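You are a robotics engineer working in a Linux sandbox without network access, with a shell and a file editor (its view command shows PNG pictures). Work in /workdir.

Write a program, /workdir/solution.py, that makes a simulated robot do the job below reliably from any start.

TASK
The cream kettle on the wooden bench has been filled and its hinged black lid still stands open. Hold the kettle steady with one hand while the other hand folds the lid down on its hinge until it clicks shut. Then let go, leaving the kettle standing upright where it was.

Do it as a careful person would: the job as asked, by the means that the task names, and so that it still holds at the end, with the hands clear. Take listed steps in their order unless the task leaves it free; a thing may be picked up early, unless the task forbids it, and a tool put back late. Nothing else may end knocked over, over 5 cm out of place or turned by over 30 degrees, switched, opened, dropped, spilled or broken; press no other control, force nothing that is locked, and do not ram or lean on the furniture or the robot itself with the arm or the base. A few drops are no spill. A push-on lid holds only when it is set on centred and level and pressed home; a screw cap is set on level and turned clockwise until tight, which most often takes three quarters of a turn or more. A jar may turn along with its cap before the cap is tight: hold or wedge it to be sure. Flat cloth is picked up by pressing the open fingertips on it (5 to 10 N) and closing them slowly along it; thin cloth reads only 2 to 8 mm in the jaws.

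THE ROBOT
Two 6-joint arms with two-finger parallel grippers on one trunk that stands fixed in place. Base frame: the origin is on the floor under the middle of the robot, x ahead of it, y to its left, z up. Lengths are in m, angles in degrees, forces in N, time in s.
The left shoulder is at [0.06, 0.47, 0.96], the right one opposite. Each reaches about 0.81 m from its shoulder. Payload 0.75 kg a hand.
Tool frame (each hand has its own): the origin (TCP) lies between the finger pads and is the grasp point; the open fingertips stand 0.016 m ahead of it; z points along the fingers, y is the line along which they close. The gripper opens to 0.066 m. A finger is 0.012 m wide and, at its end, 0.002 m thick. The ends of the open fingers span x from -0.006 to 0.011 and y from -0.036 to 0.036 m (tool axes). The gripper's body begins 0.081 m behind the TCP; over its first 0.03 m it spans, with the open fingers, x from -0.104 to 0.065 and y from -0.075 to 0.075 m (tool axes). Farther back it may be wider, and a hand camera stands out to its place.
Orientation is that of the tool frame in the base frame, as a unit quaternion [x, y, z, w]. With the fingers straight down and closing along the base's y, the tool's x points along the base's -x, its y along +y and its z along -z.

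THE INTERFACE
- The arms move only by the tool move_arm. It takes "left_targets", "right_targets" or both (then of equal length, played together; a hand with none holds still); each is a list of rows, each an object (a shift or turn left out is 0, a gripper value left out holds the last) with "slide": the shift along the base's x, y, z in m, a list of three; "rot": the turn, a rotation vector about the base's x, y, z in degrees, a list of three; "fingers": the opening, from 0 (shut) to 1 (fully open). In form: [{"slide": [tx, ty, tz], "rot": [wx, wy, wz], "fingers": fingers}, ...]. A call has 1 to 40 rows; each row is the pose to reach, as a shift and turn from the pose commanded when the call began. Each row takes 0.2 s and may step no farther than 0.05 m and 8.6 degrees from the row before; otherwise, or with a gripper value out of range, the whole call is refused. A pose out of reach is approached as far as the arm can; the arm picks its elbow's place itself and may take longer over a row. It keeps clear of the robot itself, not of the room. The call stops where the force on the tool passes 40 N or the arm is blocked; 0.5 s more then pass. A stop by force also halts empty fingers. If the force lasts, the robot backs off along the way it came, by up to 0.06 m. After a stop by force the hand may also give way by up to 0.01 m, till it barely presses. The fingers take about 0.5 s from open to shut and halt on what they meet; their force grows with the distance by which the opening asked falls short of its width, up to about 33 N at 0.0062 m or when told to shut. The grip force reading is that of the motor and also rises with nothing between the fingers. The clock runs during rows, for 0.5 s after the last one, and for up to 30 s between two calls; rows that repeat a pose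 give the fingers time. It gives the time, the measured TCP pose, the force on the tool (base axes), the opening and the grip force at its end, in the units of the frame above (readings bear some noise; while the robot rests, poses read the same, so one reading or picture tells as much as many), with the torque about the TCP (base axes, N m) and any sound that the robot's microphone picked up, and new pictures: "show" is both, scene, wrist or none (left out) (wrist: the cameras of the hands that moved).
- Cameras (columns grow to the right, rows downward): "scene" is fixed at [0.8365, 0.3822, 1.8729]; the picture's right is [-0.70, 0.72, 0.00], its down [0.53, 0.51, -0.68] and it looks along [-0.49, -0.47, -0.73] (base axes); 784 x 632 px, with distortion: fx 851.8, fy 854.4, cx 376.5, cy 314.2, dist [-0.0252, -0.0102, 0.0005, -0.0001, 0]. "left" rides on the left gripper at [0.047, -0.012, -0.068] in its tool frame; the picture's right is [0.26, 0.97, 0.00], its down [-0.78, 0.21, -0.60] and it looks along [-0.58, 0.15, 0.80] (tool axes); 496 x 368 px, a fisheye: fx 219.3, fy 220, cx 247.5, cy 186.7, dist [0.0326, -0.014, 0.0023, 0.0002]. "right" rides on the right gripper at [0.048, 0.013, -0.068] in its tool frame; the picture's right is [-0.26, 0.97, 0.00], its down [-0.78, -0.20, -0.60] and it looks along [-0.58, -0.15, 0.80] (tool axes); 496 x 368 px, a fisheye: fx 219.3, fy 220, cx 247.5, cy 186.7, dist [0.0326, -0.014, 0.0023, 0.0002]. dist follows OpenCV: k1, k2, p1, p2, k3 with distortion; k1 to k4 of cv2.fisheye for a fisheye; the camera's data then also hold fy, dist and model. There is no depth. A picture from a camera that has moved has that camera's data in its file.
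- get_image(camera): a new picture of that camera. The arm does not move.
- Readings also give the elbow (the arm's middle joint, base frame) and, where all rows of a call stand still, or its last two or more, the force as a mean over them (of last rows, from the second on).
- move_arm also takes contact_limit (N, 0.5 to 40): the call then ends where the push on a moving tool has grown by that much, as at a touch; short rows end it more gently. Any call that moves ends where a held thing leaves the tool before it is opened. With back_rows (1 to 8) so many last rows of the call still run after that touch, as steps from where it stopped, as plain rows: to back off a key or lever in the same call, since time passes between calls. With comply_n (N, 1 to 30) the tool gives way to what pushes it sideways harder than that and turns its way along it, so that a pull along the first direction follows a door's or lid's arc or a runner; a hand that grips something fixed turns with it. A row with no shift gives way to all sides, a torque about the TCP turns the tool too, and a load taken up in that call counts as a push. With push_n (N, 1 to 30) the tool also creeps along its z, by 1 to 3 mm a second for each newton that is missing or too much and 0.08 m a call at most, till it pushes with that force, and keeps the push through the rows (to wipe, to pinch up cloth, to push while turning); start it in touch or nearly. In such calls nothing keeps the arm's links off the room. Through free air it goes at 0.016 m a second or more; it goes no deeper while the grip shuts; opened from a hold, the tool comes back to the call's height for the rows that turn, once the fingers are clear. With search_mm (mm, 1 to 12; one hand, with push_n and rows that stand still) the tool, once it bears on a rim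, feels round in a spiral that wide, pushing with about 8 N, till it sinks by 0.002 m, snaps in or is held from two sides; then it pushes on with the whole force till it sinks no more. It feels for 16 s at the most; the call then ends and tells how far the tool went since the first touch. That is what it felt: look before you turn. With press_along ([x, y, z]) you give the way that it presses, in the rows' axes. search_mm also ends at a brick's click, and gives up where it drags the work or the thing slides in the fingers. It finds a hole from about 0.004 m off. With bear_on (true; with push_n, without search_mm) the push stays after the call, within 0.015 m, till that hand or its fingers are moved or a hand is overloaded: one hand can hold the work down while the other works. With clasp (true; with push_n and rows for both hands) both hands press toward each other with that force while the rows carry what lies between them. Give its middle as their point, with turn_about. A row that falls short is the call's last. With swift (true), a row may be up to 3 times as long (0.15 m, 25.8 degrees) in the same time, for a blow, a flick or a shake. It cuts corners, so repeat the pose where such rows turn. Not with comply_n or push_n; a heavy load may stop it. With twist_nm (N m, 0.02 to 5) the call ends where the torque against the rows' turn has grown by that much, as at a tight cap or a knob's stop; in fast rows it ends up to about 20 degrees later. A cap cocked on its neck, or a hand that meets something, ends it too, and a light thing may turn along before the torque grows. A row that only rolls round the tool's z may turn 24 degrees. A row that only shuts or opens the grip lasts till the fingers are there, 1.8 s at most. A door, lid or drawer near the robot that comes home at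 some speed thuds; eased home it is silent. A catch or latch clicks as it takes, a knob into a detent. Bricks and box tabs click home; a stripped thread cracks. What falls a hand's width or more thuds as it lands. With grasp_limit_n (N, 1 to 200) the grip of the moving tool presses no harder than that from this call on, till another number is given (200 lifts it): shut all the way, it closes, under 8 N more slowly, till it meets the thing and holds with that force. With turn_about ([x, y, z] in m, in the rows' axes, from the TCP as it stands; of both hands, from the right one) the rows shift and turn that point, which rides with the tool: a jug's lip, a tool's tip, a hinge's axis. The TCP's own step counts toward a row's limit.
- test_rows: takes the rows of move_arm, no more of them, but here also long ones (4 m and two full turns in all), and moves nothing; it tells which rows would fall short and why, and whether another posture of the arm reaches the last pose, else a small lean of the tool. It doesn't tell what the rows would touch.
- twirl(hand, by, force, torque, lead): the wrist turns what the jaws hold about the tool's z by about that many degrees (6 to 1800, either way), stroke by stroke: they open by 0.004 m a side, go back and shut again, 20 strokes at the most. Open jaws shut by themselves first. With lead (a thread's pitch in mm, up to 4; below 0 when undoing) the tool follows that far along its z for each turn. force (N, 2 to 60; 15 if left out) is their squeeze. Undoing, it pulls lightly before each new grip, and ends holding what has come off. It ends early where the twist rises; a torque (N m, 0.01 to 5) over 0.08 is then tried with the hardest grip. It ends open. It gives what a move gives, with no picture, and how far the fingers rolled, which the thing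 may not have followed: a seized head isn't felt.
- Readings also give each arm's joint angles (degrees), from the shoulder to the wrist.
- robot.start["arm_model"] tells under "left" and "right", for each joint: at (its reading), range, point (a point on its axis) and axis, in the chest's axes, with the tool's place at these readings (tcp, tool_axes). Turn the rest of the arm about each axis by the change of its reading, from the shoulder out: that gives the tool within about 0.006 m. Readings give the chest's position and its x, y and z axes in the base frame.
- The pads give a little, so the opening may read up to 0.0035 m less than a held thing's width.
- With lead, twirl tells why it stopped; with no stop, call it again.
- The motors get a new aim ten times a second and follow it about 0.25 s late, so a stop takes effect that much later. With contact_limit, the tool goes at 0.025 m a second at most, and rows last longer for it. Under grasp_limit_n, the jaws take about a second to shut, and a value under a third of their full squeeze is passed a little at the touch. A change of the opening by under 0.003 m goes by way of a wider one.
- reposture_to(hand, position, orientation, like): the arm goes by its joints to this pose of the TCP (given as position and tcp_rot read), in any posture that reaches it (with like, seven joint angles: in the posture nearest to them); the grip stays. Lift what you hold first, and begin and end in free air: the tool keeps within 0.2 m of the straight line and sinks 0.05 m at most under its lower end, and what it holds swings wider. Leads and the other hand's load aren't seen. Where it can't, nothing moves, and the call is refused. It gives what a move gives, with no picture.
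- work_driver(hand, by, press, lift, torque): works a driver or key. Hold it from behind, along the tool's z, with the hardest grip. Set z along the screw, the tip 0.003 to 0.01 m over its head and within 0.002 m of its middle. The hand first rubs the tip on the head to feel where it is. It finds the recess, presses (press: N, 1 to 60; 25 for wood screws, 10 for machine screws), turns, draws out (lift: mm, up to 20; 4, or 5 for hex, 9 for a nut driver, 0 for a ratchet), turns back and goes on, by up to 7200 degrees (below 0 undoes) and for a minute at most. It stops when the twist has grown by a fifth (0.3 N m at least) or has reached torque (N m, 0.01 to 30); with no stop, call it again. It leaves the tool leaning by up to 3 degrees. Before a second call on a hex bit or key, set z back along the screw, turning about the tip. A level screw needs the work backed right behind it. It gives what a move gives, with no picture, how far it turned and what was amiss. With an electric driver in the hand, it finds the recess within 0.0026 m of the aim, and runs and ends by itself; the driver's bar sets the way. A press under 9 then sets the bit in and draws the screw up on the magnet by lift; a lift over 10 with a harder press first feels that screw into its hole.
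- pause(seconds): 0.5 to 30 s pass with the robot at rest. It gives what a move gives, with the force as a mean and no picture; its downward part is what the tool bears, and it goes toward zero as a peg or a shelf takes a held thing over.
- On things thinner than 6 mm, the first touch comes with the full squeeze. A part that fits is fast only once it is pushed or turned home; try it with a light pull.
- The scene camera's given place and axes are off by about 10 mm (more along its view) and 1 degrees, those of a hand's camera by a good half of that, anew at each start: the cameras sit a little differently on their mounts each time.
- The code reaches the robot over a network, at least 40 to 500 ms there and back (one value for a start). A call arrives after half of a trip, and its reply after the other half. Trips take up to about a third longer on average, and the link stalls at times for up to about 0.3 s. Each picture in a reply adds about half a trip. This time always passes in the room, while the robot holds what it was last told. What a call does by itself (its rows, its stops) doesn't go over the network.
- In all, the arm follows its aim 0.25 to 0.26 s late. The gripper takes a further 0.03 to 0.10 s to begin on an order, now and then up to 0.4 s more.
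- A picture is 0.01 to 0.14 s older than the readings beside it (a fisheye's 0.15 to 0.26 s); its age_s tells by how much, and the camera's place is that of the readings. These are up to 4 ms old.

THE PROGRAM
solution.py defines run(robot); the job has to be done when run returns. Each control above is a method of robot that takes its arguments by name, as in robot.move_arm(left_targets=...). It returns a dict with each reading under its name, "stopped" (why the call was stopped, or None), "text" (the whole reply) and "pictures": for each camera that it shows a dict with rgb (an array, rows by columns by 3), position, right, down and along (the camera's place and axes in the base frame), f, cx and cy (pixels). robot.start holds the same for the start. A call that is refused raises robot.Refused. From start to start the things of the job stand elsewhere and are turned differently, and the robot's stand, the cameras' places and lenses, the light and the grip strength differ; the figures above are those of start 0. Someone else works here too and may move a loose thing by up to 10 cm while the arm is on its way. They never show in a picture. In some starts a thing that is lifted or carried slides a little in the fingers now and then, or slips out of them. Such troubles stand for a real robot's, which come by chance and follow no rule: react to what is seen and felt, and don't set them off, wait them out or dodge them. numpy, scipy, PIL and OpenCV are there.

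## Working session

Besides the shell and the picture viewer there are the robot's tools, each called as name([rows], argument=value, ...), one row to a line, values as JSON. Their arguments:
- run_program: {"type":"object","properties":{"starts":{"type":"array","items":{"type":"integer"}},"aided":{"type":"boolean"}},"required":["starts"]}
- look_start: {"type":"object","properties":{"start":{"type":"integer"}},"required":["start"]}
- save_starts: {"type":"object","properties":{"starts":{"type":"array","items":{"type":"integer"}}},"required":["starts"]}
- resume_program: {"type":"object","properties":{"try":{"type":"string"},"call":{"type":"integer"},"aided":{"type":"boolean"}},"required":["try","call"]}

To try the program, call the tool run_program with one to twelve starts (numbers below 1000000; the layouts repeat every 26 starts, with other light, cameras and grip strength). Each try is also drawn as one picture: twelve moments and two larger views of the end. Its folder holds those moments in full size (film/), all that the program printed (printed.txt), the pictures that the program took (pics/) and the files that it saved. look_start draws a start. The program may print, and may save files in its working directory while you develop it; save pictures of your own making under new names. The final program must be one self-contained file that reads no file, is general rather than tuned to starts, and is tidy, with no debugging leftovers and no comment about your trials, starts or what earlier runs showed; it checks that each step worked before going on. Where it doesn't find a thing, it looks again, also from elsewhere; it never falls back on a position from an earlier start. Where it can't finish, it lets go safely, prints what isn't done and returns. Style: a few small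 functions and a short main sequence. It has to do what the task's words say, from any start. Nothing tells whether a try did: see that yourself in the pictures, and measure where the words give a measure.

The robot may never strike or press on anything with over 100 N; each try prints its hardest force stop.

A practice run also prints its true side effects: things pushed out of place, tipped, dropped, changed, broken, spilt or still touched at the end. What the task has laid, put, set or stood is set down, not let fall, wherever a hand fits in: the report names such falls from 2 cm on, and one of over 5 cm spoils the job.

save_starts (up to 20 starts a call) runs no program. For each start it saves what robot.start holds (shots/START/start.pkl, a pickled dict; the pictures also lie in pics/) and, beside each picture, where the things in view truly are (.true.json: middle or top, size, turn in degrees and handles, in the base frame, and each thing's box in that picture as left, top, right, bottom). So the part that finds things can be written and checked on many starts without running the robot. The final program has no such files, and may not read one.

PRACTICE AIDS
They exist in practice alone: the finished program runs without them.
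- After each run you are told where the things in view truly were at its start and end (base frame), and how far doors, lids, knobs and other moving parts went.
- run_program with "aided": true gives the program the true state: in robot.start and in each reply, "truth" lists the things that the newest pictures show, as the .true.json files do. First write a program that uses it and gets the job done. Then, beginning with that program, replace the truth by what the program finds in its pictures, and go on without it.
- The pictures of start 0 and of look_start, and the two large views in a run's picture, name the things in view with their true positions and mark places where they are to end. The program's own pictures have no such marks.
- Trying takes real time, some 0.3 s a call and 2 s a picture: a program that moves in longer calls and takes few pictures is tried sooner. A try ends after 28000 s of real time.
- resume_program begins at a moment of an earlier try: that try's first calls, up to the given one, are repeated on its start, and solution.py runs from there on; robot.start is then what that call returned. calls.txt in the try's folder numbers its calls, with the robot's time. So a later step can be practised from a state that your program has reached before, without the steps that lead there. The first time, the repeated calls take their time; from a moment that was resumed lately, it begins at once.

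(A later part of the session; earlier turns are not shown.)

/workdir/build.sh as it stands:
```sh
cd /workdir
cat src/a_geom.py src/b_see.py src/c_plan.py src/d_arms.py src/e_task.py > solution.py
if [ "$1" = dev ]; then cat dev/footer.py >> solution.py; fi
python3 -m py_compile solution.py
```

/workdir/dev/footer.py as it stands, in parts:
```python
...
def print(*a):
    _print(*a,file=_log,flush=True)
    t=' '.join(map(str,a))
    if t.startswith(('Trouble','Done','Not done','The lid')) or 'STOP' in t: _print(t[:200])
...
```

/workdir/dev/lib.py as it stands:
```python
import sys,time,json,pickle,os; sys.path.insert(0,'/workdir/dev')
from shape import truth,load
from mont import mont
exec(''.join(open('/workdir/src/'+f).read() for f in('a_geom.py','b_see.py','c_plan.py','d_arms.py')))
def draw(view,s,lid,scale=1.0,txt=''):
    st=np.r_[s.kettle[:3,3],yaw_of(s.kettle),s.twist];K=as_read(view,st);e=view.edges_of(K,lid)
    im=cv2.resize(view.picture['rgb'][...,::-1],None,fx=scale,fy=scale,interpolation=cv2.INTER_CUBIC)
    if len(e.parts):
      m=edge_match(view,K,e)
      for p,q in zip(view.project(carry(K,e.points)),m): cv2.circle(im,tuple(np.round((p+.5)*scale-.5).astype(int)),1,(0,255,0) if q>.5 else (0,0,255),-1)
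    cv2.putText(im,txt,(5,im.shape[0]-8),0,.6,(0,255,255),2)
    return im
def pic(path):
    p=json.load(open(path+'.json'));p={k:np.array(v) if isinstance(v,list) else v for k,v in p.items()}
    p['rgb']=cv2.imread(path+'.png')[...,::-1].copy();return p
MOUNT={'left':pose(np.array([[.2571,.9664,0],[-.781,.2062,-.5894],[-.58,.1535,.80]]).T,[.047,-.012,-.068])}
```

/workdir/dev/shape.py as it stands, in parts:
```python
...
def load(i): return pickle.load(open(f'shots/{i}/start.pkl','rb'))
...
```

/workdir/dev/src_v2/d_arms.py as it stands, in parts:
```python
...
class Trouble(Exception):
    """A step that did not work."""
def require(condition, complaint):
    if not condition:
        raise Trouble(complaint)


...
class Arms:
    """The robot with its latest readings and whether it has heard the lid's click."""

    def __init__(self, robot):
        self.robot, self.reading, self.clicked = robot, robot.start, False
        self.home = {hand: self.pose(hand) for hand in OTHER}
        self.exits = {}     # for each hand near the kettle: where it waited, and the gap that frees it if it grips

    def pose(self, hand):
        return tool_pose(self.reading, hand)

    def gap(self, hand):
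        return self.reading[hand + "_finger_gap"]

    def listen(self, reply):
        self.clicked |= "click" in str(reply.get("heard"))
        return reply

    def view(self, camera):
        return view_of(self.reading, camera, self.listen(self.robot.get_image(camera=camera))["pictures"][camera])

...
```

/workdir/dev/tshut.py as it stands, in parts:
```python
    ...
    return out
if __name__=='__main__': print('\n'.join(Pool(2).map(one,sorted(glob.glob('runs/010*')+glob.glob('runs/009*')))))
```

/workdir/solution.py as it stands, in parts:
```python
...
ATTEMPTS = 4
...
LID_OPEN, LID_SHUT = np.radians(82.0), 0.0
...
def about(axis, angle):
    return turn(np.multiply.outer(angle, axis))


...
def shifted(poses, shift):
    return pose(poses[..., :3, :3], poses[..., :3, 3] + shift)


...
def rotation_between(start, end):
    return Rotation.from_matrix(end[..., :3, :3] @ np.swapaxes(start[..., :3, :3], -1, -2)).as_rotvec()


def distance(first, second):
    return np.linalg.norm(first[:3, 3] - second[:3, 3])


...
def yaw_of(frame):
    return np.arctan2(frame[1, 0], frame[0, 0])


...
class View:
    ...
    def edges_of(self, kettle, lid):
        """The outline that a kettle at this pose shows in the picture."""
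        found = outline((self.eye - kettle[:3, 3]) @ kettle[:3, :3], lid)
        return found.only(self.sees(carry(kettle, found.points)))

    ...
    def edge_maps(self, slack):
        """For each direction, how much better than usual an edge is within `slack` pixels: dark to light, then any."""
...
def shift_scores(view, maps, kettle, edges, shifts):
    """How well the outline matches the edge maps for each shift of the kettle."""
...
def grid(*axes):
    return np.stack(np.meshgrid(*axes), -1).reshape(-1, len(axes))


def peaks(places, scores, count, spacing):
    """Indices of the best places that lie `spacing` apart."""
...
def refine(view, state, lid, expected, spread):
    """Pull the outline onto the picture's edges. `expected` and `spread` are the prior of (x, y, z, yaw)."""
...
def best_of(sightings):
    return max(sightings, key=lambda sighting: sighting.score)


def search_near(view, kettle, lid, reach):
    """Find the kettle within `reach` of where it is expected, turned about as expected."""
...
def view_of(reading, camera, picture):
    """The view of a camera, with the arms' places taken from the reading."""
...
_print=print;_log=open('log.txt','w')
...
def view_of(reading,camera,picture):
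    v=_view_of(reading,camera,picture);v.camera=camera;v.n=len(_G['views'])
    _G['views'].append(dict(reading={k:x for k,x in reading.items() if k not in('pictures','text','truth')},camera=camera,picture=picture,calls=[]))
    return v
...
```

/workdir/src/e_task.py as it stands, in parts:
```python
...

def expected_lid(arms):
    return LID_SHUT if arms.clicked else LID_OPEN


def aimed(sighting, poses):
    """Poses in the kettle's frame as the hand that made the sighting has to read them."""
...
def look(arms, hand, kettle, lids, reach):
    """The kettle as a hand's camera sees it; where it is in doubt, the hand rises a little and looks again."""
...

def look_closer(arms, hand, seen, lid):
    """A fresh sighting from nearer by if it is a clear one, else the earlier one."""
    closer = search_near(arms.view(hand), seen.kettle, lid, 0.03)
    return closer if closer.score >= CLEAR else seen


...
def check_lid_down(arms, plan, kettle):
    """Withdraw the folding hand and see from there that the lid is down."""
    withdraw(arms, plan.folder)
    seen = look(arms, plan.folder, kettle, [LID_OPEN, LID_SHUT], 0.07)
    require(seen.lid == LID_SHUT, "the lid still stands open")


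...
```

```bash
cd /workdir && python3 dev/brief.py 012; for d in runs/012*; do echo $d; grep -E "v[5-8] (left|right)|pressed" $d/log.txt | cut -c1-150; done
```

```text
012_start6 s.70/.66 s.70/.67 l.62/.62 l.67/.70 l.66/.65 r.65/.59 r.49s r.66/.70 r.59s r.46/.12 r.58s s.66s 
    lid 82 74 48 39 29 22 14 12 8 -0 Fmax=18 emax=15 tilt=0 grip=['0.0175'] ['[0.0004 0.0004 0.0102]'] ['click@fold_lid.c'] Done: the lid is shut and the 
012_start10 s.69/.53 s.66/.49 r.70/.60 r.61/.52 r.63/.56 l.60/.64 l.45s l.62/.65 l.37s l.37/.00 l.52s s.63s 
    lid 82 75 47 41 28 17 11 -0 Fmax=23 emax=23 tilt=0 grip=['0.0176'] ['[-0.0002 -0.0023  0.0032]'] ['click@fold_lid.c'] Done: the lid is shut and the 
012_start16 s.65/.50 s.65/.53 l.63/.56 l.66/.69 l.63/.61 r.70/.80 r.52s r.59/.56 r.60s r.49/.06 r.60s s.68s 
    lid 82 78 49 42 34 25 18 10 -0 Fmax=22 emax=16 tilt=0 grip=['0.0192'] ['[-0.      0.0003  0.0063]'] ['click@fold_lid.c'] Done: the lid is shut and the 
012_start20 s.67/.51 s.67/.52 l.70/.63 l.71/.61 l.63/.53 r.72/.60 r.62s r.56/.50 r.57s r.54/.07 r.68s s.69s 
    lid 82 74 51 43 33 26 17 6 -0 Fmax=25 emax=20 tilt=0 grip=['0.0196'] ['[-0.     -0.0012 -0.0042]'] ['click@fold_lid.c'] Done: the lid is shut and the 
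012_start27 s.75/.46 s.75/.46 r.60/.56 r.63/.46 r.64/.48 l.73/.73 l.61s l.63/.54 l.66s l.52/.01 l.63s s.72s 
    lid 82 78 49 39 30 20 12 14 -0 Fmax=31 emax=17 tilt=0 grip=['0.0227'] ['[ 0.002 -0.001  0.002]'] ['click@fold_lid.c'] Done: the lid is shut and the 
012_start28 s.78/.89 s.79/.89 l.67/.67 l.69/.75 l.68/.65 r.69/.79 r.53s r.65/.62 r.64s r.42/.09 r.61s s.74s 
    lid 82 78 53 41 32 26 15 18 14 -0 Fmax=25 emax=17 tilt=0 grip=['0.0181'] ['[0.0007 0.0011 0.0038]'] ['click@fold_lid.c'] Done: the lid is shut and the 
runs/012_start10
      v5 left search_near err=[-24  -9  -1] dyaw=-4.6 tw=[-3.2  4.9 -0.8] sc=0.60 lid=82:0.64
      v5 left search_near err=[-20 -27   8] dyaw=-4.3 tw=[-7.   2.6 -2. ] sc=0.45 lid=0:0.35
      v6 left search_near err=[-22  -6  -4] dyaw=-4.0 tw=[-1.5  5.6 -2.7] sc=0.62 lid=82:0.65
      v7 left search_near err=[ -2 -13  -1] dyaw=-4.1 tw=[-1.8  3.7  0.2] sc=0.37 lid=0:0.34
pressed [-0.0002 -0.0023  0.0032]
      v8 left search_near err=[-21  14  -4] dyaw=-4.5 tw=[-0.2  6.1  2.3] sc=0.37 lid=82:0.00
      v8 left search_near err=[-22  -4   1] dyaw=-4.1 tw=[-3.5  4.9  0.4] sc=0.52 lid=0:0.44
runs/012_start16
      v5 right search_near err=[  4 -23  -9] dyaw=-0.9 tw=[-3.6 -2.6  3.3] sc=0.70 lid=82:0.80
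      v5 right search_near err=[  2 -22  -9] dyaw=-1.0 tw=[-3.5 -2.4  3.6] sc=0.52 lid=0:0.07
      v6 right search_near err=[  8 -11  -9] dyaw=-1.8 tw=[-3.  -5.3  3. ] sc=0.59 lid=82:0.56
      v7 right search_near err=[ -8 -15  -7] dyaw=-2.5 tw=[-3.4 -1.7  2.8] sc=0.60 lid=0:0.62
pressed [-0.      0.0003  0.0063]
      v8 right search_near err=[ -5 -24  -5] dyaw=-2.2 tw=[-2.6 -1.7  2. ] sc=0.49 lid=82:0.06
      v8 right search_near err=[  3 -23 -10] dyaw=-2.3 tw=[-3.2 -2.8  2.4] sc=0.60 lid=0:0.65
runs/012_start20
      v5 right search_near err=[ 3 -8 13] dyaw=0.2 tw=[-3.6 -0.3 -0.7] sc=0.72 lid=82:0.60
      v5 right search_near err=[  6 -11  12] dyaw=0.2 tw=[-4.1 -1.  -0.9] sc=0.62 lid=0:0.10
      v6 right search_near err=[  6 -18  17] dyaw=0.4 tw=[-4.1 -1.1 -0.7] sc=0.56 lid=82:0.50
      v7 right search_near err=[  2 -12  10] dyaw=-0.7 tw=[-1.7 -2.8  0.1] sc=0.57 lid=0:0.47
pressed [-0.     -0.0012 -0.0042]
      v8 right search_near err=[  6 -15  12] dyaw=-0.2 tw=[-4.1 -0.5 -1.7] sc=0.54 lid=82:0.07
      v8 right search_near err=[  6 -16  12] dyaw=-0.2 tw=[-4.2 -0.5 -1.8] sc=0.68 lid=0:0.53
runs/012_start27
      v5 left search_near err=[-5 -6 -1] dyaw=0.5 tw=[0.4 1.8 0.9] sc=0.73 lid=82:0.73
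      v5 left search_near err=[ -5 -11  -1] dyaw=0.7 tw=[-0.4  1.8  0.4] sc=0.61 lid=0:0.11
      v6 left search_near err=[ -7 -10   3] dyaw=0.4 tw=[-0.4  1.5  0.7] sc=0.63 lid=82:0.54
      v7 left search_near err=[-4 -4  3] dyaw=0.0 tw=[0.3 1.7 1.3] sc=0.66 lid=0:0.59
pressed [ 0.002 -0.001  0.002]
      v8 left search_near err=[ -2 -14   1] dyaw=0.4 tw=[-0.9  1.2 -0.2] sc=0.52 lid=82:0.01
      v8 left search_near err=[ -4 -10  -1] dyaw=0.3 tw=[-0.2  1.6  0.1] sc=0.63 lid=0:0.36
runs/012_start28
      v5 right search_near err=[ 3 -2 -3] dyaw=0.1 tw=[ 0.3 -1.   0.9] sc=0.69 lid=82:0.79
      v5 right search_near err=[6 3 1] dyaw=-0.3 tw=[ 0.7 -2.7  2.4] sc=0.53 lid=0:0.24
      v6 right search_near err=[6 0 0] dyaw=-0.2 tw=[ 0.7 -1.2  1. ] sc=0.65 lid=82:0.62
      v7 right search_near err=[ 4 -4 -2] dyaw=0.8 tw=[ 0.1 -0.7  0.4] sc=0.64 lid=0:0.61
pressed [0.0007 0.0011 0.0038]
      v8 right search_near err=[-6 -8 -6] dyaw=0.8 tw=[-1.2  1.4  0.4] sc=0.42 lid=82:0.09
      v8 right search_near err=[ 1  0 -3] dyaw=0.6 tw=[ 0.5 -0.8  0.9] sc=0.61 lid=0:0.62
runs/012_start6
      v5 right search_near err=[ -2   9 -16] dyaw=1.0 tw=[4.2 4.2 0.5] sc=0.65 lid=82:0.59
      v5 right search_near err=[  1   9 -16] dyaw=1.1 tw=[4.  3.7 0.3] sc=0.49 lid=0:0.02
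      v6 right search_near err=[ -2  19 -12] dyaw=0.8 tw=[4.8 5.5 0.8] sc=0.66 lid=82:0.70
      v7 right search_near err=[ 1  9 -6] dyaw=1.0 tw=[ 4.3  5.1 -0.7] sc=0.59 lid=0:0.54
pressed [0.0004 0.0004 0.0102]
      v8 right search_near err=[ -2   8 -15] dyaw=0.7 tw=[4.2 3.5 0.2] sc=0.46 lid=82:0.12
      v8 right search_near err=[ -2   7 -15] dyaw=0.8 tw=[ 4.   3.7 -0.1] sc=0.58 lid=0:0.39
```

```bash
cd /workdir && python3 - <<'EOF'
p='src/d_arms.py'; s=open(p).read()
s=s.replace('''    """The robot with its latest readings and whether it has heard the lid's click."""

    def __init__(self, robot):
        self.robot, self.reading, self.clicked = robot, robot.start, False
''','''    """The robot with its latest readings and what it has heard and seen of the lid."""

    def __init__(self, robot):
        self.robot, self.reading = robot, robot.start
        self.lid, self.clicked = LID_OPEN, False
''')
s=s.replace('''        self.clicked |= "click" in str(reply.get("heard"))
        return reply''','''        if "click" in str(reply.get("heard")):
            self.lid, self.clicked = LID_SHUT, True
        return reply''')
open(p,'w').write(s)
p='src/e_task.py'; s=open(p).read()
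s=s.replace('''def expected_lid(arms):
    return LID_SHUT if arms.clicked else LID_OPEN


''','')
s=s.replace("expected_lid(arms)","arms.lid")
s=s.replace('''def look_closer(''','''def look_at_lid(arms, hand, kettle):
    seen = look(arms, hand, kettle, [LID_OPEN, LID_SHUT], 0.07)
    arms.lid = seen.lid
    return seen


def look_closer(''')
s=s.replace('''    seen = look(arms, plan.folder, kettle, [LID_OPEN, LID_SHUT], 0.07)
    require(seen.lid == LID_SHUT, "the lid still stands open")''','''    require(look_at_lid(arms, plan.folder, kettle).lid == LID_SHUT, "the lid still stands open")''')
s=s.replace('''    seen = look(arms, plan.folder, kettle, [LID_OPEN, LID_SHUT], 0.07)
    if seen.lid''','''    seen = look_at_lid(arms, plan.folder, kettle)
    if seen.lid''')
open(p,'w').write(s)
EOF
cat > dev/inject.py <<'EOF'

# ======== fault injection
_MODES={(0.466,-0.013):'A',(0.458,-0.07):'B',(0.425,-0.017):'C',(0.465,-0.008):'D',(0.389,-0.152):'E',(0.536,-0.003):'F',
        (0.533,0.027):'C',(0.507,0.014):'B2',(0.413,-0.07):'D2'}
_I={'n':0,'mode':None,'hold':0,'fold':0}
_sb=search_bench
def search_bench(view,lid):
    s=_sb(view,lid);_I['n']+=1;m=_I['mode']
    if m=='A' and _I['n']==1: s.kettle=shifted(s.kettle,[0.07,-0.07,0])
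    if m=='B' and _I['n']<=2: s.kettle=shifted(s.kettle,[0.06,0.07,0])
    if m=='B2' and _I['n']<=2: s.kettle=shifted(s.kettle,[0.02,-0.03,0])@pose(about(Z,0.3),[0,0,0])
    if m=='C' and view.camera=='scene': s.score=0.1
    return s
_rh=require_hold
def require_hold(arms,plan):
    _I['hold']+=1
    if _I['mode']=='E' and _I['hold']==1: raise Trouble('injected: no hold')
    _rh(arms,plan)
_lm=Arms.move
def _imove(self,goals,*a,**k):
    _lm(self,goals,*a,**k)
    if _sys._getframe(1).f_code.co_name=='fold_lid':
        _I['fold']+=1
        if _I['mode']=='D' and _I['fold']==2: raise Trouble('injected: stop')
    if _I['mode']=='D2' and _sys._getframe(2).f_code.co_name=='fold_lid':
        _I['fold']+=1
        if _I['fold']==6: raise Trouble('injected: stop')
Arms.move=_imove
_li=Arms.listen
Arms.listen=lambda self,reply: reply if _I['mode']=='F' else _li(self,reply)
_run2=run
def run(robot):
    global ATTEMPTS
    k=[t for t in robot.start['truth'] if t['name']=='kettle'][0]
    _I['mode']=_MODES.get(tuple(k['centre'][:2]));_print('mode',_I['mode'])
    if _I['mode']=='F': ATTEMPTS=2
    _run2(robot)
EOF
sh build.sh dev && cat dev/inject.py >> solution.py && python3 -m py_compile solution.py && echo ok
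```

```text
ok
```

run_program(starts=[0,6,16,20,10,27,22,18,17], aided=true)

```text
start 0: the program ran to its end; ended at 111 s after 65 calls; force stops 0; side effects: none; picture: runs/013_start0/film.png
truly, at the start (base frame, m): kettle middle [0.466, -0.013, 0.978], turned -176.0 degrees; kettle lid middle [0.444, -0.015, 1.136], turned to 81.8 degrees (shut 0.0, open 82.0)
truly, at the end (base frame, m): kettle middle [0.466, -0.015, 0.978], turned -175.0 degrees; kettle lid middle [0.494, -0.013, 1.079], turned to -0.0 degrees (shut 0.0, open 82.0)
truly, parts that move: kettle lid turns from 0 (shut) to 82 (open) degrees: 81.8 at the start, -0 to 81.8 on the way, -0 at the end; kettle switch turns from 0 (shut) to 14 (open) degrees: 0 at the start, 0 to 0 on the way, 0 at the end; bakers bench drawer slides from 0 (shut) to 352 (open) mm: 0 at the start, 0 to 0 on the way, 0 at the end
mode A
Trouble: the kettle has been moved.
Done: the lid is shut and the kettle stands where it was.

start 6: the program ran to its end; ended at 82 s after 54 calls; force stops 0; side effects: none; picture: runs/013_start6/film.png
truly, at the start (base frame, m): kettle middle [0.458, -0.07, 0.978], turned 140.0 degrees; kettle lid middle [0.441, -0.056, 1.136], turned to 81.8 degrees (shut 0.0, open 82.0)
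truly, at the end (base frame, m): kettle middle [0.458, -0.069, 0.978], turned 139.0 degrees; kettle lid middle [0.479, -0.088, 1.079], turned to -0.0 degrees (shut 0.0, open 82.0)
truly, parts that move: kettle lid turns from 0 (shut) to 82 (open) degrees: 81.8 at the start, -0 to 82 on the way, -0 at the end; kettle switch turns from 0 (shut) to 14 (open) degrees: 0 at the start, 0 to 0 on the way, 0 at the end; bakers bench drawer slides from 0 (shut) to 352 (open) mm: 0 at the start, 0 to 0 on the way, 0 at the end
mode B
The lid is shut, but the kettle is not seen where it was.

start 16: the program ran to its end; ended at 107 s after 69 calls; force stops 0; side effects: none; picture: runs/013_start16/film.png
truly, at the start (base frame, m): kettle middle [0.425, -0.017, 0.978], turned 85.0 degrees; kettle lid middle [0.427, 0.005, 1.136], turned to 81.8 degrees (shut 0.0, open 82.0); pastry brush middle [0.62, -0.515, 0.885], turned 90.0 degrees
truly, at the end (base frame, m): kettle middle [0.427, -0.018, 0.978], turned 83.0 degrees; kettle lid middle [0.423, -0.045, 1.079], turned to -0.0 degrees (shut 0.0, open 82.0); pastry brush middle [0.62, -0.515, 0.885], turned 90.0 degrees
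truly, parts that move: kettle lid turns from 0 (shut) to 82 (open) degrees: 81.8 at the start, -0 to 81.8 on the way, -0 at the end; kettle switch turns from 0 (shut) to 14 (open) degrees: 0 at the start, 0 to 0 on the way, 0 at the end; bakers bench drawer slides from 0 (shut) to 352 (open) mm: 0 at the start, 0 to 0 on the way, 0 at the end
mode C
Done: the lid is shut and the kettle stands where it was.

start 20: the program ran to its end; ended at 116 s after 76 calls; force stops 0; side effects: none; picture: runs/013_start20/film.png
truly, at the start (base frame, m): kettle middle [0.465, -0.008, 0.978], turned 175.0 degrees; kettle lid middle [0.443, -0.007, 1.136], turned to 81.8 degrees (shut 0.0, open 82.0); pastry brush middle [0.62, -0.515, 0.885], turned 90.0 degrees; egg middle [0.595, 0.3, 0.901], turned 110.0 degrees
truly, at the end (base frame, m): kettle middle [0.465, -0.01, 0.978], turned 176.0 degrees; kettle lid middle [0.493, -0.012, 1.079], turned to -0.0 degrees (shut 0.0, open 82.0); pastry brush middle [0.62, -0.515, 0.885], turned 90.0 degrees; egg middle [0.595, 0.3, 0.901], turned 110.0 degrees
truly, parts that move: kettle lid turns from 0 (shut) to 82 (open) degrees: 81.8 at the start, -0 to 81.8 on the way, -0 at the end; kettle switch turns from 0 (shut) to 14 (open) degrees: 0 at the start, 0 to 0 on the way, 0 at the end; bakers bench drawer slides from 0 (shut) to 352 (open) mm: 0 at the start, 0 to 0 on the way, 0 at the end
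mode D
Trouble: injected: stop.
Done: the lid is shut and the kettle stands where it was.

start 10: the program ran to its end; ended at 120 s after 80 calls; force stops 0; side effects: none; picture: runs/013_start10/film.png
truly, at the start (base frame, m): kettle middle [0.389, -0.152, 0.978], turned -168.0 degrees; kettle lid middle [0.368, -0.157, 1.136], turned to 81.8 degrees (shut 0.0, open 82.0); pastry brush middle [0.62, -0.565, 0.885], turned 90.0 degrees; egg middle [0.62, 0.64, 0.901], turned 110.0 degrees; egg middle [0.595, 0.25, 0.901], turned 110.0 degrees
truly, at the end (base frame, m): kettle middle [0.39, -0.16, 0.978], turned -162.0 degrees; kettle lid middle [0.417, -0.152, 1.079], turned to -0.0 degrees (shut 0.0, open 82.0); pastry brush middle [0.62, -0.565, 0.885], turned 90.0 degrees
truly, parts that move: kettle lid turns from 0 (shut) to 82 (open) degrees: 81.8 at the start, -0 to 82 on the way, -0 at the end; kettle switch turns from 0 (shut) to 14 (open) degrees: 0 at the start, 0 to 0 on the way, 0 at the end; bakers bench drawer slides from 0 (shut) to 352 (open) mm: 0 at the start, 0 to 0 on the way, 0 at the end
mode E
Trouble: injected: no hold.
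Done: the lid is shut and the kettle stands where it was.

start 27: the program ran to its end; ended at 177 s after 105 calls; force stops 0; side effects: none; picture: runs/013_start27/film.png
truly, at the start (base frame, m): kettle middle [0.536, -0.003, 0.978], turned -89.0 degrees; kettle lid middle [0.537, -0.025, 1.136], turned to 81.8 degrees (shut 0.0, open 82.0)
truly, at the end (base frame, m): kettle middle [0.534, -0.004, 0.978], turned -91.0 degrees; kettle lid middle [0.534, 0.024, 1.079], turned to -0.0 degrees (shut 0.0, open 82.0)
truly, parts that move: kettle lid turns from 0 (shut) to 82 (open) degrees: 81.8 at the start, -0 to 81.8 on the way, -0 at the end; kettle switch turns from 0 (shut) to 14 (open) degrees: 0 at the start, 0 to 0 on the way, 0 at the end; bakers bench drawer slides from 0 (shut) to 352 (open) mm: 0 at the start, 0 to 0 on the way, 0 at the end
mode F
Trouble: the lid is down but has not clicked.
Trouble: the lid is down but has not clicked.
Not done: the lid is not known to be shut.

start 22: the program ran to its end; ended at 118 s after 63 calls; force stops 0; side effects: none; picture: runs/013_start22/film.png
truly, at the start (base frame, m): kettle middle [0.533, 0.027, 0.978], turned -75.0 degrees; kettle lid middle [0.539, 0.006, 1.136], turned to 81.8 degrees (shut 0.0, open 82.0)
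truly, at the end (base frame, m): kettle middle [0.534, 0.027, 0.978], turned -75.0 degrees; kettle lid middle [0.527, 0.054, 1.079], turned to -0.0 degrees (shut 0.0, open 82.0)
truly, parts that move: kettle lid turns from 0 (shut) to 82 (open) degrees: 81.8 at the start, -0 to 81.8 on the way, -0 at the end; kettle switch turns from 0 (shut) to 14 (open) degrees: 0 at the start, 0 to 0 on the way, 0 at the end; bakers bench drawer slides from 0 (shut) to 352 (open) mm: 0 at the start, 0 to 0 on the way, 0 at the end
mode C
Done: the lid is shut and the kettle stands where it was.

start 18: the program ran to its end; ended at 125 s after 67 calls; force stops 0; side effects: none; picture: runs/013_start18/film.png
truly, at the start (base frame, m): kettle middle [0.507, 0.014, 0.978], turned 153.0 degrees; kettle lid middle [0.487, 0.024, 1.136], turned to 81.8 degrees (shut 0.0, open 82.0); egg middle [0.645, 0.35, 0.901], turned 110.0 degrees
truly, at the end (base frame, m): kettle middle [0.508, 0.012, 0.978], turned 154.0 degrees; kettle lid middle [0.533, -0.001, 1.079], turned to -0.0 degrees (shut 0.0, open 82.0)
truly, parts that move: kettle lid turns from 0 (shut) to 82 (open) degrees: 81.8 at the start, -0 to 81.9 on the way, -0 at the end; kettle switch turns from 0 (shut) to 14 (open) degrees: 0 at the start, 0 to 0 on the way, 0 at the end; bakers bench drawer slides from 0 (shut) to 352 (open) mm: 0 at the start, 0 to 0 on the way, 0 at the end
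mode B2
Trouble: the left hand does not find the kettle where it was.
Done: the lid is shut and the kettle stands where it was.

start 17: the program ran to its end; ended at 162 s after 93 calls; force stops 0; side effects: none; picture: runs/013_start17/film.png
truly, at the start (base frame, m): kettle middle [0.413, -0.07, 0.978], turned -124.0 degrees; kettle lid middle [0.401, -0.088, 1.136], turned to 81.8 degrees (shut 0.0, open 82.0); pastry brush middle [0.62, -0.565, 0.885], turned 90.0 degrees; egg middle [0.62, 0.64, 0.901], turned 110.0 degrees; egg middle [0.595, 0.25, 0.901], turned 110.0 degrees
truly, at the end (base frame, m): kettle middle [0.416, -0.069, 0.978], turned -123.0 degrees; kettle lid middle [0.432, -0.046, 1.079], turned to -0.0 degrees (shut 0.0, open 82.0); pastry brush middle [0.62, -0.565, 0.885], turned 90.0 degrees
truly, parts that move: kettle lid turns from 0 (shut) to 82 (open) degrees: 81.8 at the start, -0 to 81.8 on the way, -0 at the end; kettle switch turns from 0 (shut) to 14 (open) degrees: 0 at the start, 0 to 0 on the way, 0 at the end; bakers bench drawer slides from 0 (shut) to 352 (open) mm: 0 at the start, 0 to 0 on the way, 0 at the end
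mode D2
Trouble: injected: stop.
Done: the lid is shut and the kettle stands where it was.
```

```bash
cd /workdir && cat > dev/tdisc.py <<'EOF'
import glob,pickle,numpy as np,os
rows=[]
for d in sorted(glob.glob('runs/01[012]*')):
    if not os.path.exists(d+'/views.pkl'): continue
    V=pickle.load(open(d+'/views.pkl','rb'))
    for i,v in enumerate(V):
        for fn,a,k,s,K in v['calls'][:1]:
            if fn=='search_near' and v['camera']!='scene' and a[1]>1 and s['lid_score']>.35:
                dd=(s['kettle']-a[0])[:3,3]*1000
                rows.append((a[2],np.abs(dd[:2]).max(),abs(dd[2]),d[5:],i,dd.round()))
for r in (0.07,0.03,0.025,0.02):
    R=sorted([x for x in rows if x[0]==r],key=lambda x:-x[1])
    print(r,len(R),'xy',np.percentile([x[1] for x in R],[50,90,100]).round(),'z',np.percentile([x[2] for x in R],[50,90,100]).round())
    for x in R[:5]: print('   ',x[3:])
EOF
python3 dev/tdisc.py; cat dev/thand.py | head -40; grep -E "search|Troub|HEARD" runs/013_start16/log.txt runs/013_start22/log.txt | cut -c1-160 | grep -E "v[0-4] "; grep -E "HEARD|Troub" runs/013_start20/log.txt runs/013_start17/log.txt | cut -c1-170
```

```text
0.07 56 xy [19. 39. 57.] z [ 6. 17. 28.]
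    ('012_start6', 2, array([57., 19., -7.]))
    ('010_start6', 2, array([57., 19., -6.]))
    ('011_start6', 2, array([57., 19., -7.]))
    ('012_start16', 5, array([  8., -45.,   4.]))
    ('011_start16', 5, array([  7., -45.,   5.]))
0.03 28 xy [ 6. 12. 30.] z [3. 5. 6.]
    ('010_start0', 6, array([11., 30., -5.]))
    ('010_start14', 6, array([25.,  4., -5.]))
    ('012_start16', 6, array([ 3., 13., -0.]))
    ('011_start23', 6, array([  3., -12.,   0.]))
    ('010_start6', 6, array([-1., 11.,  4.]))
0.025 27 xy [2. 4. 4.] z [1. 3. 4.]
    ('011_start19', 3, array([ 1.,  4., -1.]))
    ('011_start6', 3, array([4., 2., 3.]))
    ('010_start0', 3, array([-4., -0., -3.]))
    ('010_start11', 3, array([-1.,  4., -3.]))
    ('012_start6', 3, array([3., 3., 2.]))
0.02 26 xy [1. 2. 6.] z [1. 3. 4.]
    ('010_start0', 4, array([6., 0., 3.]))
    ('011_start20', 4, array([-3., -1., -1.]))
    ('010_start14', 4, array([-1.,  2., -2.]))
    ('011_start0', 4, array([ 2., -0.,  1.]))
    ('010_start6', 4, array([1., 2., 1.]))
from lib import *
st=load(0)
def mount(h):
    c=st['pictures'][h];return np.linalg.inv(tool_pose(st,h))@pose(np.array([c['right'],c['down'],c['along']]).T,c['position'])
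o,yaw=truth(0);K0=standing(o[0],o[1],yaw);y1=np.radians(-170);K1=standing(.465-.0315*np.cos(y1),-.021-.0315*np.sin(y1),y1)
ims=[]
for n,h,gap,K in[('001','left',.066,K0),('002','left',.066,K0),('003','left',.066,K0),('004','left',.023,K1),('001','right',0,K0),('005','right',0,K1)]:
    p=pic(f'runs/003_start0/pics/{n}_{h}')
    T=pose(np.array([p['right'],p['down'],p['along']]).T,p['position'])@np.linalg.inv(mount(h))
    r=dict(st);r[h+'_position']=T[:3,3];r[h+'_tcp_rot']=Rotation.from_matrix(T[:3,:3]).as_quat();r[h+'_finger_gap']=gap
    t=time.time();v=view_of(r,h,p);s=search_near(v,shifted(K,np.array([.015,-.02,.01])),LID_OPEN,.04)
    print(n,h,np.round((s.kettle-K)[:3,3]*1000,1),np.degrees(yaw_of(s.kettle)-yaw_of(K)).round(1),np.degrees(s.twist).round(1),round(s.score,2),s.count,round(time.time()-t,1))
    im=draw(v,s,LID_OPEN,1.25)
    U,V=np.meshgrid(np.arange(-1.3,1.3,.06),np.arange(-1,1,.06));a=np.hypot(U,V).ravel()+1e-9
    d=np.stack([U.ravel()*np.sin(a)/a,V.ravel()*np.sin(a)/a,np.cos(a)],1)@v.axes*.5+v.eye
    for q in v.project(d)[~v.sees(d)]: cv2.circle(im,tuple(np.round(q*1.25).astype(int)),1,(255,255,0),-1)
    ims.append(im)
mont(ims,3,'dev/m1.png')
runs/013_start16/log.txt:      v0 scene search_bench err=[ -3  22 -13] dyaw=-1.2 tw=[ 0.7 -0.3  0. ] sc=0.65 lid=82:0.50
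runs/013_start16/log.txt:      v1 scene search_bench err=[ -4  22 -13] dyaw=-1.2 tw=[ 0.7 -0.2 -0. ] sc=0.66 lid=82:0.51
runs/013_start16/log.txt:      v2 left search_bench err=[ 12 -32  -7] dyaw=-0.2 tw=[-4.2  1.1  0.4] sc=0.71 lid=82:0.00
runs/013_start16/log.txt:      v3 scene search_bench err=[ -3  23 -13] dyaw=-1.3 tw=[ 0.6 -0.3 -0. ] sc=0.64 lid=82:0.53
runs/013_start16/log.txt:      v4 left search_near err=[ -5 -10 -10] dyaw=-0.8 tw=[-1.7  4.6  2.6] sc=0.64 lid=82:0.65
runs/013_start22/log.txt:      v0 scene search_bench err=[12  4 -1] dyaw=-1.2 tw=[-0.5 -0.9 -0. ] sc=0.79 lid=82:0.81
runs/013_start22/log.txt:      v1 scene search_bench err=[12  4 -1] dyaw=-1.2 tw=[-0.5 -0.8 -0. ] sc=0.79 lid=82:0.81
runs/013_start22/log.txt:      v2 left search_bench err=[ -5 -21  -2] dyaw=-4.2 tw=[-0.6  0.   0. ] sc=0.73 lid=82:0.67
runs/013_start22/log.txt:      v3 scene search_bench err=[12  4  0] dyaw=-1.2 tw=[-0.5 -0.9 -0. ] sc=0.79 lid=82:0.81
runs/013_start22/log.txt:      v4 right search_near err=[12 -3  6] dyaw=-3.0 tw=[-1.4  0.3 -4.7] sc=0.65 lid=82:0.75
runs/013_start20/log.txt:Trouble: injected: stop.
runs/013_start20/log.txt:t= 44.4 L935:_imove r e=[ 3  1 -3] r=0.4 F=[19  8  2] g=0.032 HEARD click K[0.465, -0.009] 175.0 tilt0 lid -0.0
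runs/013_start17/log.txt:Trouble: injected: stop.
runs/013_start17/log.txt:t=120.2 L935:_imove l e=[0 0 3] r=0.4 F=[  9 -16   2] g=0.0368 HEARD click K[0.416, -0.069] -123.0 tilt0 lid -0.0
```

```bash
cd /workdir && sh build.sh && head -20 dev/lib.py && cat > dev/treach.py <<'EOF'
import sys,glob,pickle,os,time
sys.path.insert(0,'/workdir')
from solution import *
import solution as S
def near(view,kettle,lid,reach,n):
    span=np.linspace(-reach,reach,n)
    shifts=grid(span,span,np.linspace(-.045,.045,19 if n==19 else 13))
    scores=shift_scores(view,view.edge_maps(4),kettle,view.edges_of(kettle,lid),shifts)
    expected=np.r_[kettle[:3,3],yaw_of(kettle)]
    starts=[np.zeros(3),*shifts[peaks(shifts,scores,6,0.4*reach)]]
    return best_of(refine(view,np.r_[expected+np.r_[shift,0],0,0,0],lid,expected,[reach,reach,.02,.03]) for shift in starts)
part=int(sys.argv[1]);rng=np.random.default_rng(part);res={}
ds=sorted(glob.glob('runs/011*')+glob.glob('runs/010*'))[part::2]
for d in ds:
    if not os.path.exists(d+'/views.pkl'): continue
    V=pickle.load(open(d+'/views.pkl','rb'))
    for i in (2,5):
        v=V[i];fn,a,k,s,K=v['calls'][0];view=view_of(v['reading'],v['camera'],v['picture'])
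        for off in (0.04,0.07,0.09,0.12):
            ang=rng.uniform(0,6.28);g=a[0].copy();g[:2,3]=s['kettle'][:2,3]+off*np.array([np.cos(ang),np.sin(ang)])
            for cfg in ((0.07,19),(0.09,25)):
                t=time.time();r=near(view,g,LID_OPEN,*cfg);e=distance(r.kettle,s['kettle'])
                res.setdefault((cfg,off),[]).append((r.score,e,time.time()-t,i))
pickle.dump(res,open(f'/tmp/reach{part}.pkl','wb'))
EOF
(OMP_NUM_THREADS=1 python3 dev/treach.py 0 & OMP_NUM_THREADS=1 python3 dev/treach.py 1; wait); python3 -c "
import pickle,numpy as np
a,b=[pickle.load(open(f'/tmp/reach{i}.pkl','rb')) for i in (0,1)]
for k in sorted(a):
    r=np.array(a[k]+b[k]);ok=r[:,0]>=.45
    print(k,len(r),'found',(ok&(r[:,1]<.012)).sum(),'wrong',[(round(x[0],2),round(x[1]*1000),int(x[3])) for x in r[ok&(r[:,1]>=.012)]],'miss',(~ok).sum(),'t',r[:,2].mean().round(2))
"
```

```text
import sys,time,json,pickle,os; sys.path.insert(0,'/workdir/dev')
from shape import truth,load
from mont import mont
exec(''.join(open('/workdir/src/'+f).read() for f in('a_geom.py','b_see.py','c_plan.py','d_arms.py')))
def draw(view,s,lid,scale=1.0,txt=''):
    st=np.r_[s.kettle[:3,3],yaw_of(s.kettle),s.twist];K=as_read(view,st);e=view.edges_of(K,lid)
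    im=cv2.resize(view.picture['rgb'][...,::-1],None,fx=scale,fy=scale,interpolation=cv2.INTER_CUBIC)
    if len(e.parts):
      m=edge_match(view,K,e)
      for p,q in zip(view.project(carry(K,e.points)),m): cv2.circle(im,tuple(np.round((p+.5)*scale-.5).astype(int)),1,(0,255,0) if q>.5 else (0,0,255),-1)
    cv2.putText(im,txt,(5,im.shape[0]-8),0,.6,(0,255,255),2)
    return im
def pic(path):
    p=json.load(open(path+'.json'));p={k:np.array(v) if isinstance(v,list) else v for k,v in p.items()}
    p['rgb']=cv2.imread(path+'.png')[...,::-1].copy();return p
MOUNT={'left':pose(np.array([[.2571,.9664,0],[-.781,.2062,-.5894],[-.58,.1535,.80]]).T,[.047,-.012,-.068])}
((0.07, 19), 0.04) 44 found 43 wrong [(np.float64(0.58), 13, 5)] miss 0 t 0.81
((0.07, 19), 0.07) 44 found 43 wrong [(np.float64(0.58), 13, 5)] miss 0 t 0.85
((0.07, 19), 0.09) 44 found 40 wrong [(np.float64(0.57), 13, 5), (np.float64(0.49), 17, 2), (np.float64(0.68), 18, 5)] miss 1 t 0.81
((0.07, 19), 0.12) 44 found 20 wrong [(np.float64(0.58), 13, 5), (np.float64(0.72), 12, 5), (np.float64(0.64), 14, 5), (np.float64(0.63), 14, 5), (np.float64(0.68), 18, 5)] miss 19 t 0.78
((0.09, 25), 0.04) 44 found 42 wrong [(np.float64(0.58), 13, 5), (np.float64(0.72), 12, 5)] miss 0 t 0.87
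((0.09, 25), 0.07) 44 found 43 wrong [(np.float64(0.59), 13, 5)] miss 0 t 0.9
((0.09, 25), 0.09) 44 found 42 wrong [(np.float64(0.59), 13, 5), (np.float64(0.72), 12, 5)] miss 0 t 0.83
((0.09, 25), 0.12) 44 found 38 wrong [(np.float64(0.58), 13, 5), (np.float64(0.72), 12, 5)] miss 4 t 0.81
```

```bash
cd /workdir && cat > dev/tstill.py <<'EOF'
import sys,glob,pickle,os,time
sys.path.insert(0,'/workdir')
from solution import *
part=int(sys.argv[1]);rng=np.random.default_rng(part)
for d in sorted(glob.glob('runs/011*')+glob.glob('runs/010*')+glob.glob('runs/012*'))[part::2]:
    if not os.path.exists(d+'/views.pkl'): continue
    V=pickle.load(open(d+'/views.pkl','rb'))
    k0=V[0]['calls'][0][3]['kettle'];v=V[1];s=v['calls'][0][3];view=view_of(v['reading'],'scene',v['picture'])
    out=[]
    for off,yaw in((0,0),(.035,4),(.07,0),(.1,0),(0,10),(0,20),(0,45)):
        a=rng.uniform(0,6.28);g=shifted(k0@pose(about(Z,np.radians(yaw*rng.choice([-1,1]))),[0,0,0]),off*np.array([np.cos(a),np.sin(a),0]))
        r=search_near(view,g,LID_OPEN,.04);out.append(f"{r.score-s['score']:+.2f}")
    print(d[5:].ljust(12),f"{s['score']:.2f} d={distance(k0,s['kettle'])*1000:.0f} dyaw={np.degrees(np.linalg.norm(rotation_between(k0,s['kettle']))):.1f}",*out)
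EOF
(OMP_NUM_THREADS=1 python3 dev/tstill.py 0 > /tmp/a & OMP_NUM_THREADS=1 python3 dev/tstill.py 1 > /tmp/b; wait); sort /tmp/a /tmp/b; cat dev/tscene.py
```

```text
010_start0   0.78 d=1 dyaw=0.0 -0.00 -0.00 -0.01 -0.69 -0.17 -0.28 -0.38
010_start11  0.62 d=1 dyaw=0.0 +0.00 -0.01 +0.00 -0.50 +0.01 -0.31 -0.29
010_start12  0.62 d=4 dyaw=0.1 +0.00 +0.01 -0.02 -0.53 +0.00 -0.19 -0.24
010_start13  0.83 d=6 dyaw=0.0 -0.00 -0.00 -0.00 -0.70 -0.08 -0.23 -0.29
010_start14  0.72 d=0 dyaw=0.0 +0.00 +0.04 +0.03 -0.61 -0.19 -0.27 -0.30
010_start15  0.77 d=1 dyaw=0.0 +0.00 +0.00 -0.67 -0.67 -0.09 -0.24 -0.29
010_start5   0.77 d=11 dyaw=0.8 -0.00 -0.01 -0.00 -0.67 -0.02 -0.27 -0.32
010_start6   0.70 d=2 dyaw=0.2 +0.00 -0.00 -0.00 -0.50 -0.10 -0.21 -0.24
010_start7   0.79 d=1 dyaw=0.0 +0.00 -0.00 -0.00 -0.67 -0.01 -0.28 -0.31
010_start8   0.73 d=2 dyaw=0.2 +0.00 +0.00 -0.61 -0.60 -0.04 -0.22 -0.24
011_start0   0.78 d=1 dyaw=0.0 -0.00 -0.02 -0.00 -0.69 +0.01 -0.28 -0.39
011_start14  0.72 d=1 dyaw=0.0 -0.00 -0.00 -0.00 -0.00 -0.18 -0.27 -0.22
011_start16  0.65 d=0 dyaw=0.0 +0.01 +0.00 +0.00 -0.53 +0.01 -0.31 -0.33
011_start17  0.73 d=1 dyaw=0.0 +0.00 +0.01 -0.54 -0.60 +0.01 -0.22 -0.31
011_start18  0.75 d=1 dyaw=0.1 -0.00 +0.01 -0.00 -0.00 -0.19 -0.24 -0.30
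011_start19  0.68 d=1 dyaw=0.1 +0.00 +0.04 +0.04 -0.53 -0.14 -0.19 -0.27
011_start20  0.67 d=1 dyaw=0.1 -0.00 -0.01 -0.00 -0.56 -0.11 -0.19 -0.16
011_start21  0.67 d=8 dyaw=0.2 -0.00 +0.01 +0.01 -0.47 -0.20 -0.28 -0.26
011_start22  0.79 d=1 dyaw=0.0 +0.00 -0.00 -0.66 -0.67 -0.19 -0.24 -0.35
011_start23  0.70 d=1 dyaw=0.0 +0.00 -0.01 -0.00 -0.58 -0.18 -0.21 -0.20
011_start25  0.61 d=8 dyaw=0.1 +0.00 +0.01 +0.00 -0.43 -0.14 -0.16 -0.16
011_start6   0.70 d=3 dyaw=0.1 -0.00 +0.01 -0.00 -0.57 -0.10 -0.21 -0.25
012_start10  0.66 d=7 dyaw=0.6 +0.03 -0.07 -0.00 -0.52 -0.09 -0.15 -0.19
012_start16  0.65 d=0 dyaw=0.0 +0.00 +0.00 +0.01 +0.01 +0.00 -0.23 -0.34
012_start20  0.67 d=1 dyaw=0.0 -0.00 +0.00 -0.49 -0.57 -0.12 -0.19 -0.16
012_start27  0.75 d=0 dyaw=0.1 +0.00 +0.00 +0.00 +0.00 -0.00 -0.32 -0.34
012_start28  0.79 d=1 dyaw=0.1 +0.00 +0.01 -0.41 -0.61 -0.00 -0.28 -0.31
012_start6   0.70 d=2 dyaw=0.1 -0.00 -0.01 +0.00 -0.58 -0.20 -0.21 -0.25
from lib import *
from multiprocessing import Pool
cv2.setNumThreads(1)
def one(i):
    st=load(i);t=time.time();v=view_of(st,'scene',st['pictures']['scene']);s=search_bench(v,LID_OPEN);o,yaw=truth(i)
    e=(s.kettle[:3,3]-o)*1000;dy=(np.degrees(yaw_of(s.kettle)-yaw)+180)%360-180
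    return i,e,dy,s.score,round(s.lid_score,2),time.time()-t
if __name__=='__main__':
    L=sorted(int(d) for d in os.listdir('shots')) if len(sys.argv)<2 else eval(sys.argv[1])
    R=Pool(2).map(one,L)
    for r in R:
        if len(R)<=40 and len(sys.argv)>1 or np.abs(r[1]).max()>30 or abs(r[2])>3 or r[3]<.55: print(r[0],np.round(r[1]),round(r[2],1),round(r[3],2),r[4],round(r[5],1))
    E=np.array([np.r_[r[1],r[2],r[3],r[5]] for r in R]);print(len(R),'mean',E.mean(0).round(2),'std',E.std(0).round(2),'minscore',E[:,4].min())
```

save_starts(starts=[60,61,62,63,64,65,66,67,68,69,70,71,72,73,74,75,76,77,78,79])

```text
shots/60: start.pkl, pics/000_scene.true.json, pics/000_right.true.json, pics/000_left.true.json
shots/61: start.pkl, pics/000_scene.true.json, pics/000_right.true.json, pics/000_left.true.json
shots/62: start.pkl, pics/000_scene.true.json, pics/000_right.true.json, pics/000_left.true.json
shots/63: start.pkl, pics/000_scene.true.json, pics/000_right.true.json, pics/000_left.true.json
shots/64: start.pkl, pics/000_scene.true.json, pics/000_right.true.json, pics/000_left.true.json
shots/65: start.pkl, pics/000_scene.true.json, pics/000_right.true.json, pics/000_left.true.json
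shots/66: start.pkl, pics/000_scene.true.json, pics/000_right.true.json, pics/000_left.true.json
shots/67: start.pkl, pics/000_scene.true.json, pics/000_right.true.json, pics/000_left.true.json
shots/68: start.pkl, pics/000_scene.true.json, pics/000_right.true.json, pics/000_left.true.json
shots/69: start.pkl, pics/000_scene.true.json, pics/000_right.true.json, pics/000_left.true.json
shots/70: start.pkl, pics/000_scene.true.json, pics/000_right.true.json, pics/000_left.true.json
shots/71: start.pkl, pics/000_scene.true.json, pics/000_right.true.json, pics/000_left.true.json
shots/72: start.pkl, pics/000_scene.true.json, pics/000_right.true.json, pics/000_left.true.json
shots/73: start.pkl, pics/000_scene.true.json, pics/000_right.true.json, pics/000_left.true.json
shots/74: start.pkl, pics/000_scene.true.json, pics/000_right.true.json, pics/000_left.true.json
shots/75: start.pkl, pics/000_scene.true.json, pics/000_right.true.json, pics/000_left.true.json
shots/76: start.pkl, pics/000_scene.true.json, pics/000_right.true.json, pics/000_left.true.json
shots/77: start.pkl, pics/000_scene.true.json, pics/000_right.true.json, pics/000_left.true.json
shots/78: start.pkl, pics/000_scene.true.json, pics/000_right.true.json, pics/000_left.true.json
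shots/79: start.pkl, pics/000_scene.true.json, pics/000_right.true.json, pics/000_left.true.json
```

save_starts(starts=[80,81,82,83,84,85,86,87,88,89,90,91,92,93,94,95,96,97,98,99])

```text
shots/80: start.pkl, pics/000_scene.true.json, pics/000_right.true.json, pics/000_left.true.json
shots/81: start.pkl, pics/000_scene.true.json, pics/000_right.true.json, pics/000_left.true.json
shots/82: start.pkl, pics/000_scene.true.json, pics/000_right.true.json, pics/000_left.true.json
shots/83: start.pkl, pics/000_scene.true.json, pics/000_right.true.json, pics/000_left.true.json
shots/84: start.pkl, pics/000_scene.true.json, pics/000_right.true.json, pics/000_left.true.json
shots/85: start.pkl, pics/000_scene.true.json, pics/000_right.true.json, pics/000_left.true.json
shots/86: start.pkl, pics/000_scene.true.json, pics/000_right.true.json, pics/000_left.true.json
shots/87: start.pkl, pics/000_scene.true.json, pics/000_right.true.json, pics/000_left.true.json
shots/88: start.pkl, pics/000_scene.true.json, pics/000_right.true.json, pics/000_left.true.json
shots/89: start.pkl, pics/000_scene.true.json, pics/000_right.true.json, pics/000_left.true.json
shots/90: start.pkl, pics/000_scene.true.json, pics/000_right.true.json, pics/000_left.true.json
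shots/91: start.pkl, pics/000_scene.true.json, pics/000_right.true.json, pics/000_left.true.json
shots/92: start.pkl, pics/000_scene.true.json, pics/000_right.true.json, pics/000_left.true.json
shots/93: start.pkl, pics/000_scene.true.json, pics/000_right.true.json, pics/000_left.true.json
shots/94: start.pkl, pics/000_scene.true.json, pics/000_right.true.json, pics/000_left.true.json
shots/95: start.pkl, pics/000_scene.true.json, pics/000_right.true.json, pics/000_left.true.json
shots/96: start.pkl, pics/000_scene.true.json, pics/000_right.true.json, pics/000_left.true.json
shots/97: start.pkl, pics/000_scene.true.json, pics/000_right.true.json, pics/000_left.true.json
shots/98: start.pkl, pics/000_scene.true.json, pics/000_right.true.json, pics/000_left.true.json
shots/99: start.pkl, pics/000_scene.true.json, pics/000_right.true.json, pics/000_left.true.json
```

save_starts(starts=[100,101,102,103,104,105,106,107,108,109,110,111,112,113,114,115,116,117,118,119])

```text
shots/100: start.pkl, pics/000_scene.true.json, pics/000_right.true.json, pics/000_left.true.json
shots/101: start.pkl, pics/000_scene.true.json, pics/000_right.true.json, pics/000_left.true.json
shots/102: start.pkl, pics/000_scene.true.json, pics/000_right.true.json, pics/000_left.true.json
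shots/103: start.pkl, pics/000_scene.true.json, pics/000_right.true.json, pics/000_left.true.json
shots/104: start.pkl, pics/000_scene.true.json, pics/000_right.true.json, pics/000_left.true.json
shots/105: start.pkl, pics/000_scene.true.json, pics/000_right.true.json, pics/000_left.true.json
shots/106: start.pkl, pics/000_scene.true.json, pics/000_right.true.json, pics/000_left.true.json
shots/107: start.pkl, pics/000_scene.true.json, pics/000_right.true.json, pics/000_left.true.json
shots/108: start.pkl, pics/000_scene.true.json, pics/000_right.true.json, pics/000_left.true.json
shots/109: start.pkl, pics/000_scene.true.json, pics/000_right.true.json, pics/000_left.true.json
shots/110: start.pkl, pics/000_scene.true.json, pics/000_right.true.json, pics/000_left.true.json
shots/111: start.pkl, pics/000_scene.true.json, pics/000_right.true.json, pics/000_left.true.json
shots/112: start.pkl, pics/000_scene.true.json, pics/000_right.true.json, pics/000_left.true.json
shots/113: start.pkl, pics/000_scene.true.json, pics/000_right.true.json, pics/000_left.true.json
shots/114: start.pkl, pics/000_scene.true.json, pics/000_right.true.json, pics/000_left.true.json
shots/115: start.pkl, pics/000_scene.true.json, pics/000_right.true.json, pics/000_left.true.json
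shots/116: start.pkl, pics/000_scene.true.json, pics/000_right.true.json, pics/000_left.true.json
shots/117: start.pkl, pics/000_scene.true.json, pics/000_right.true.json, pics/000_left.true.json
shots/118: start.pkl, pics/000_scene.true.json, pics/000_right.true.json, pics/000_left.true.json
shots/119: start.pkl, pics/000_scene.true.json, pics/000_right.true.json, pics/000_left.true.json
```

```bash
cd /workdir && OMP_NUM_THREADS=1 python3 dev/tscene.py "list(range(60,120))"
```

```text
71 [-30.  -0.  -8.] 0.6 0.68 0.47 3.6
60 mean [-4.02 -0.27  0.1  -0.12  0.75  3.53] std [12.25 12.77  9.14  0.95  0.04  0.43] minscore 0.648090565274292
```

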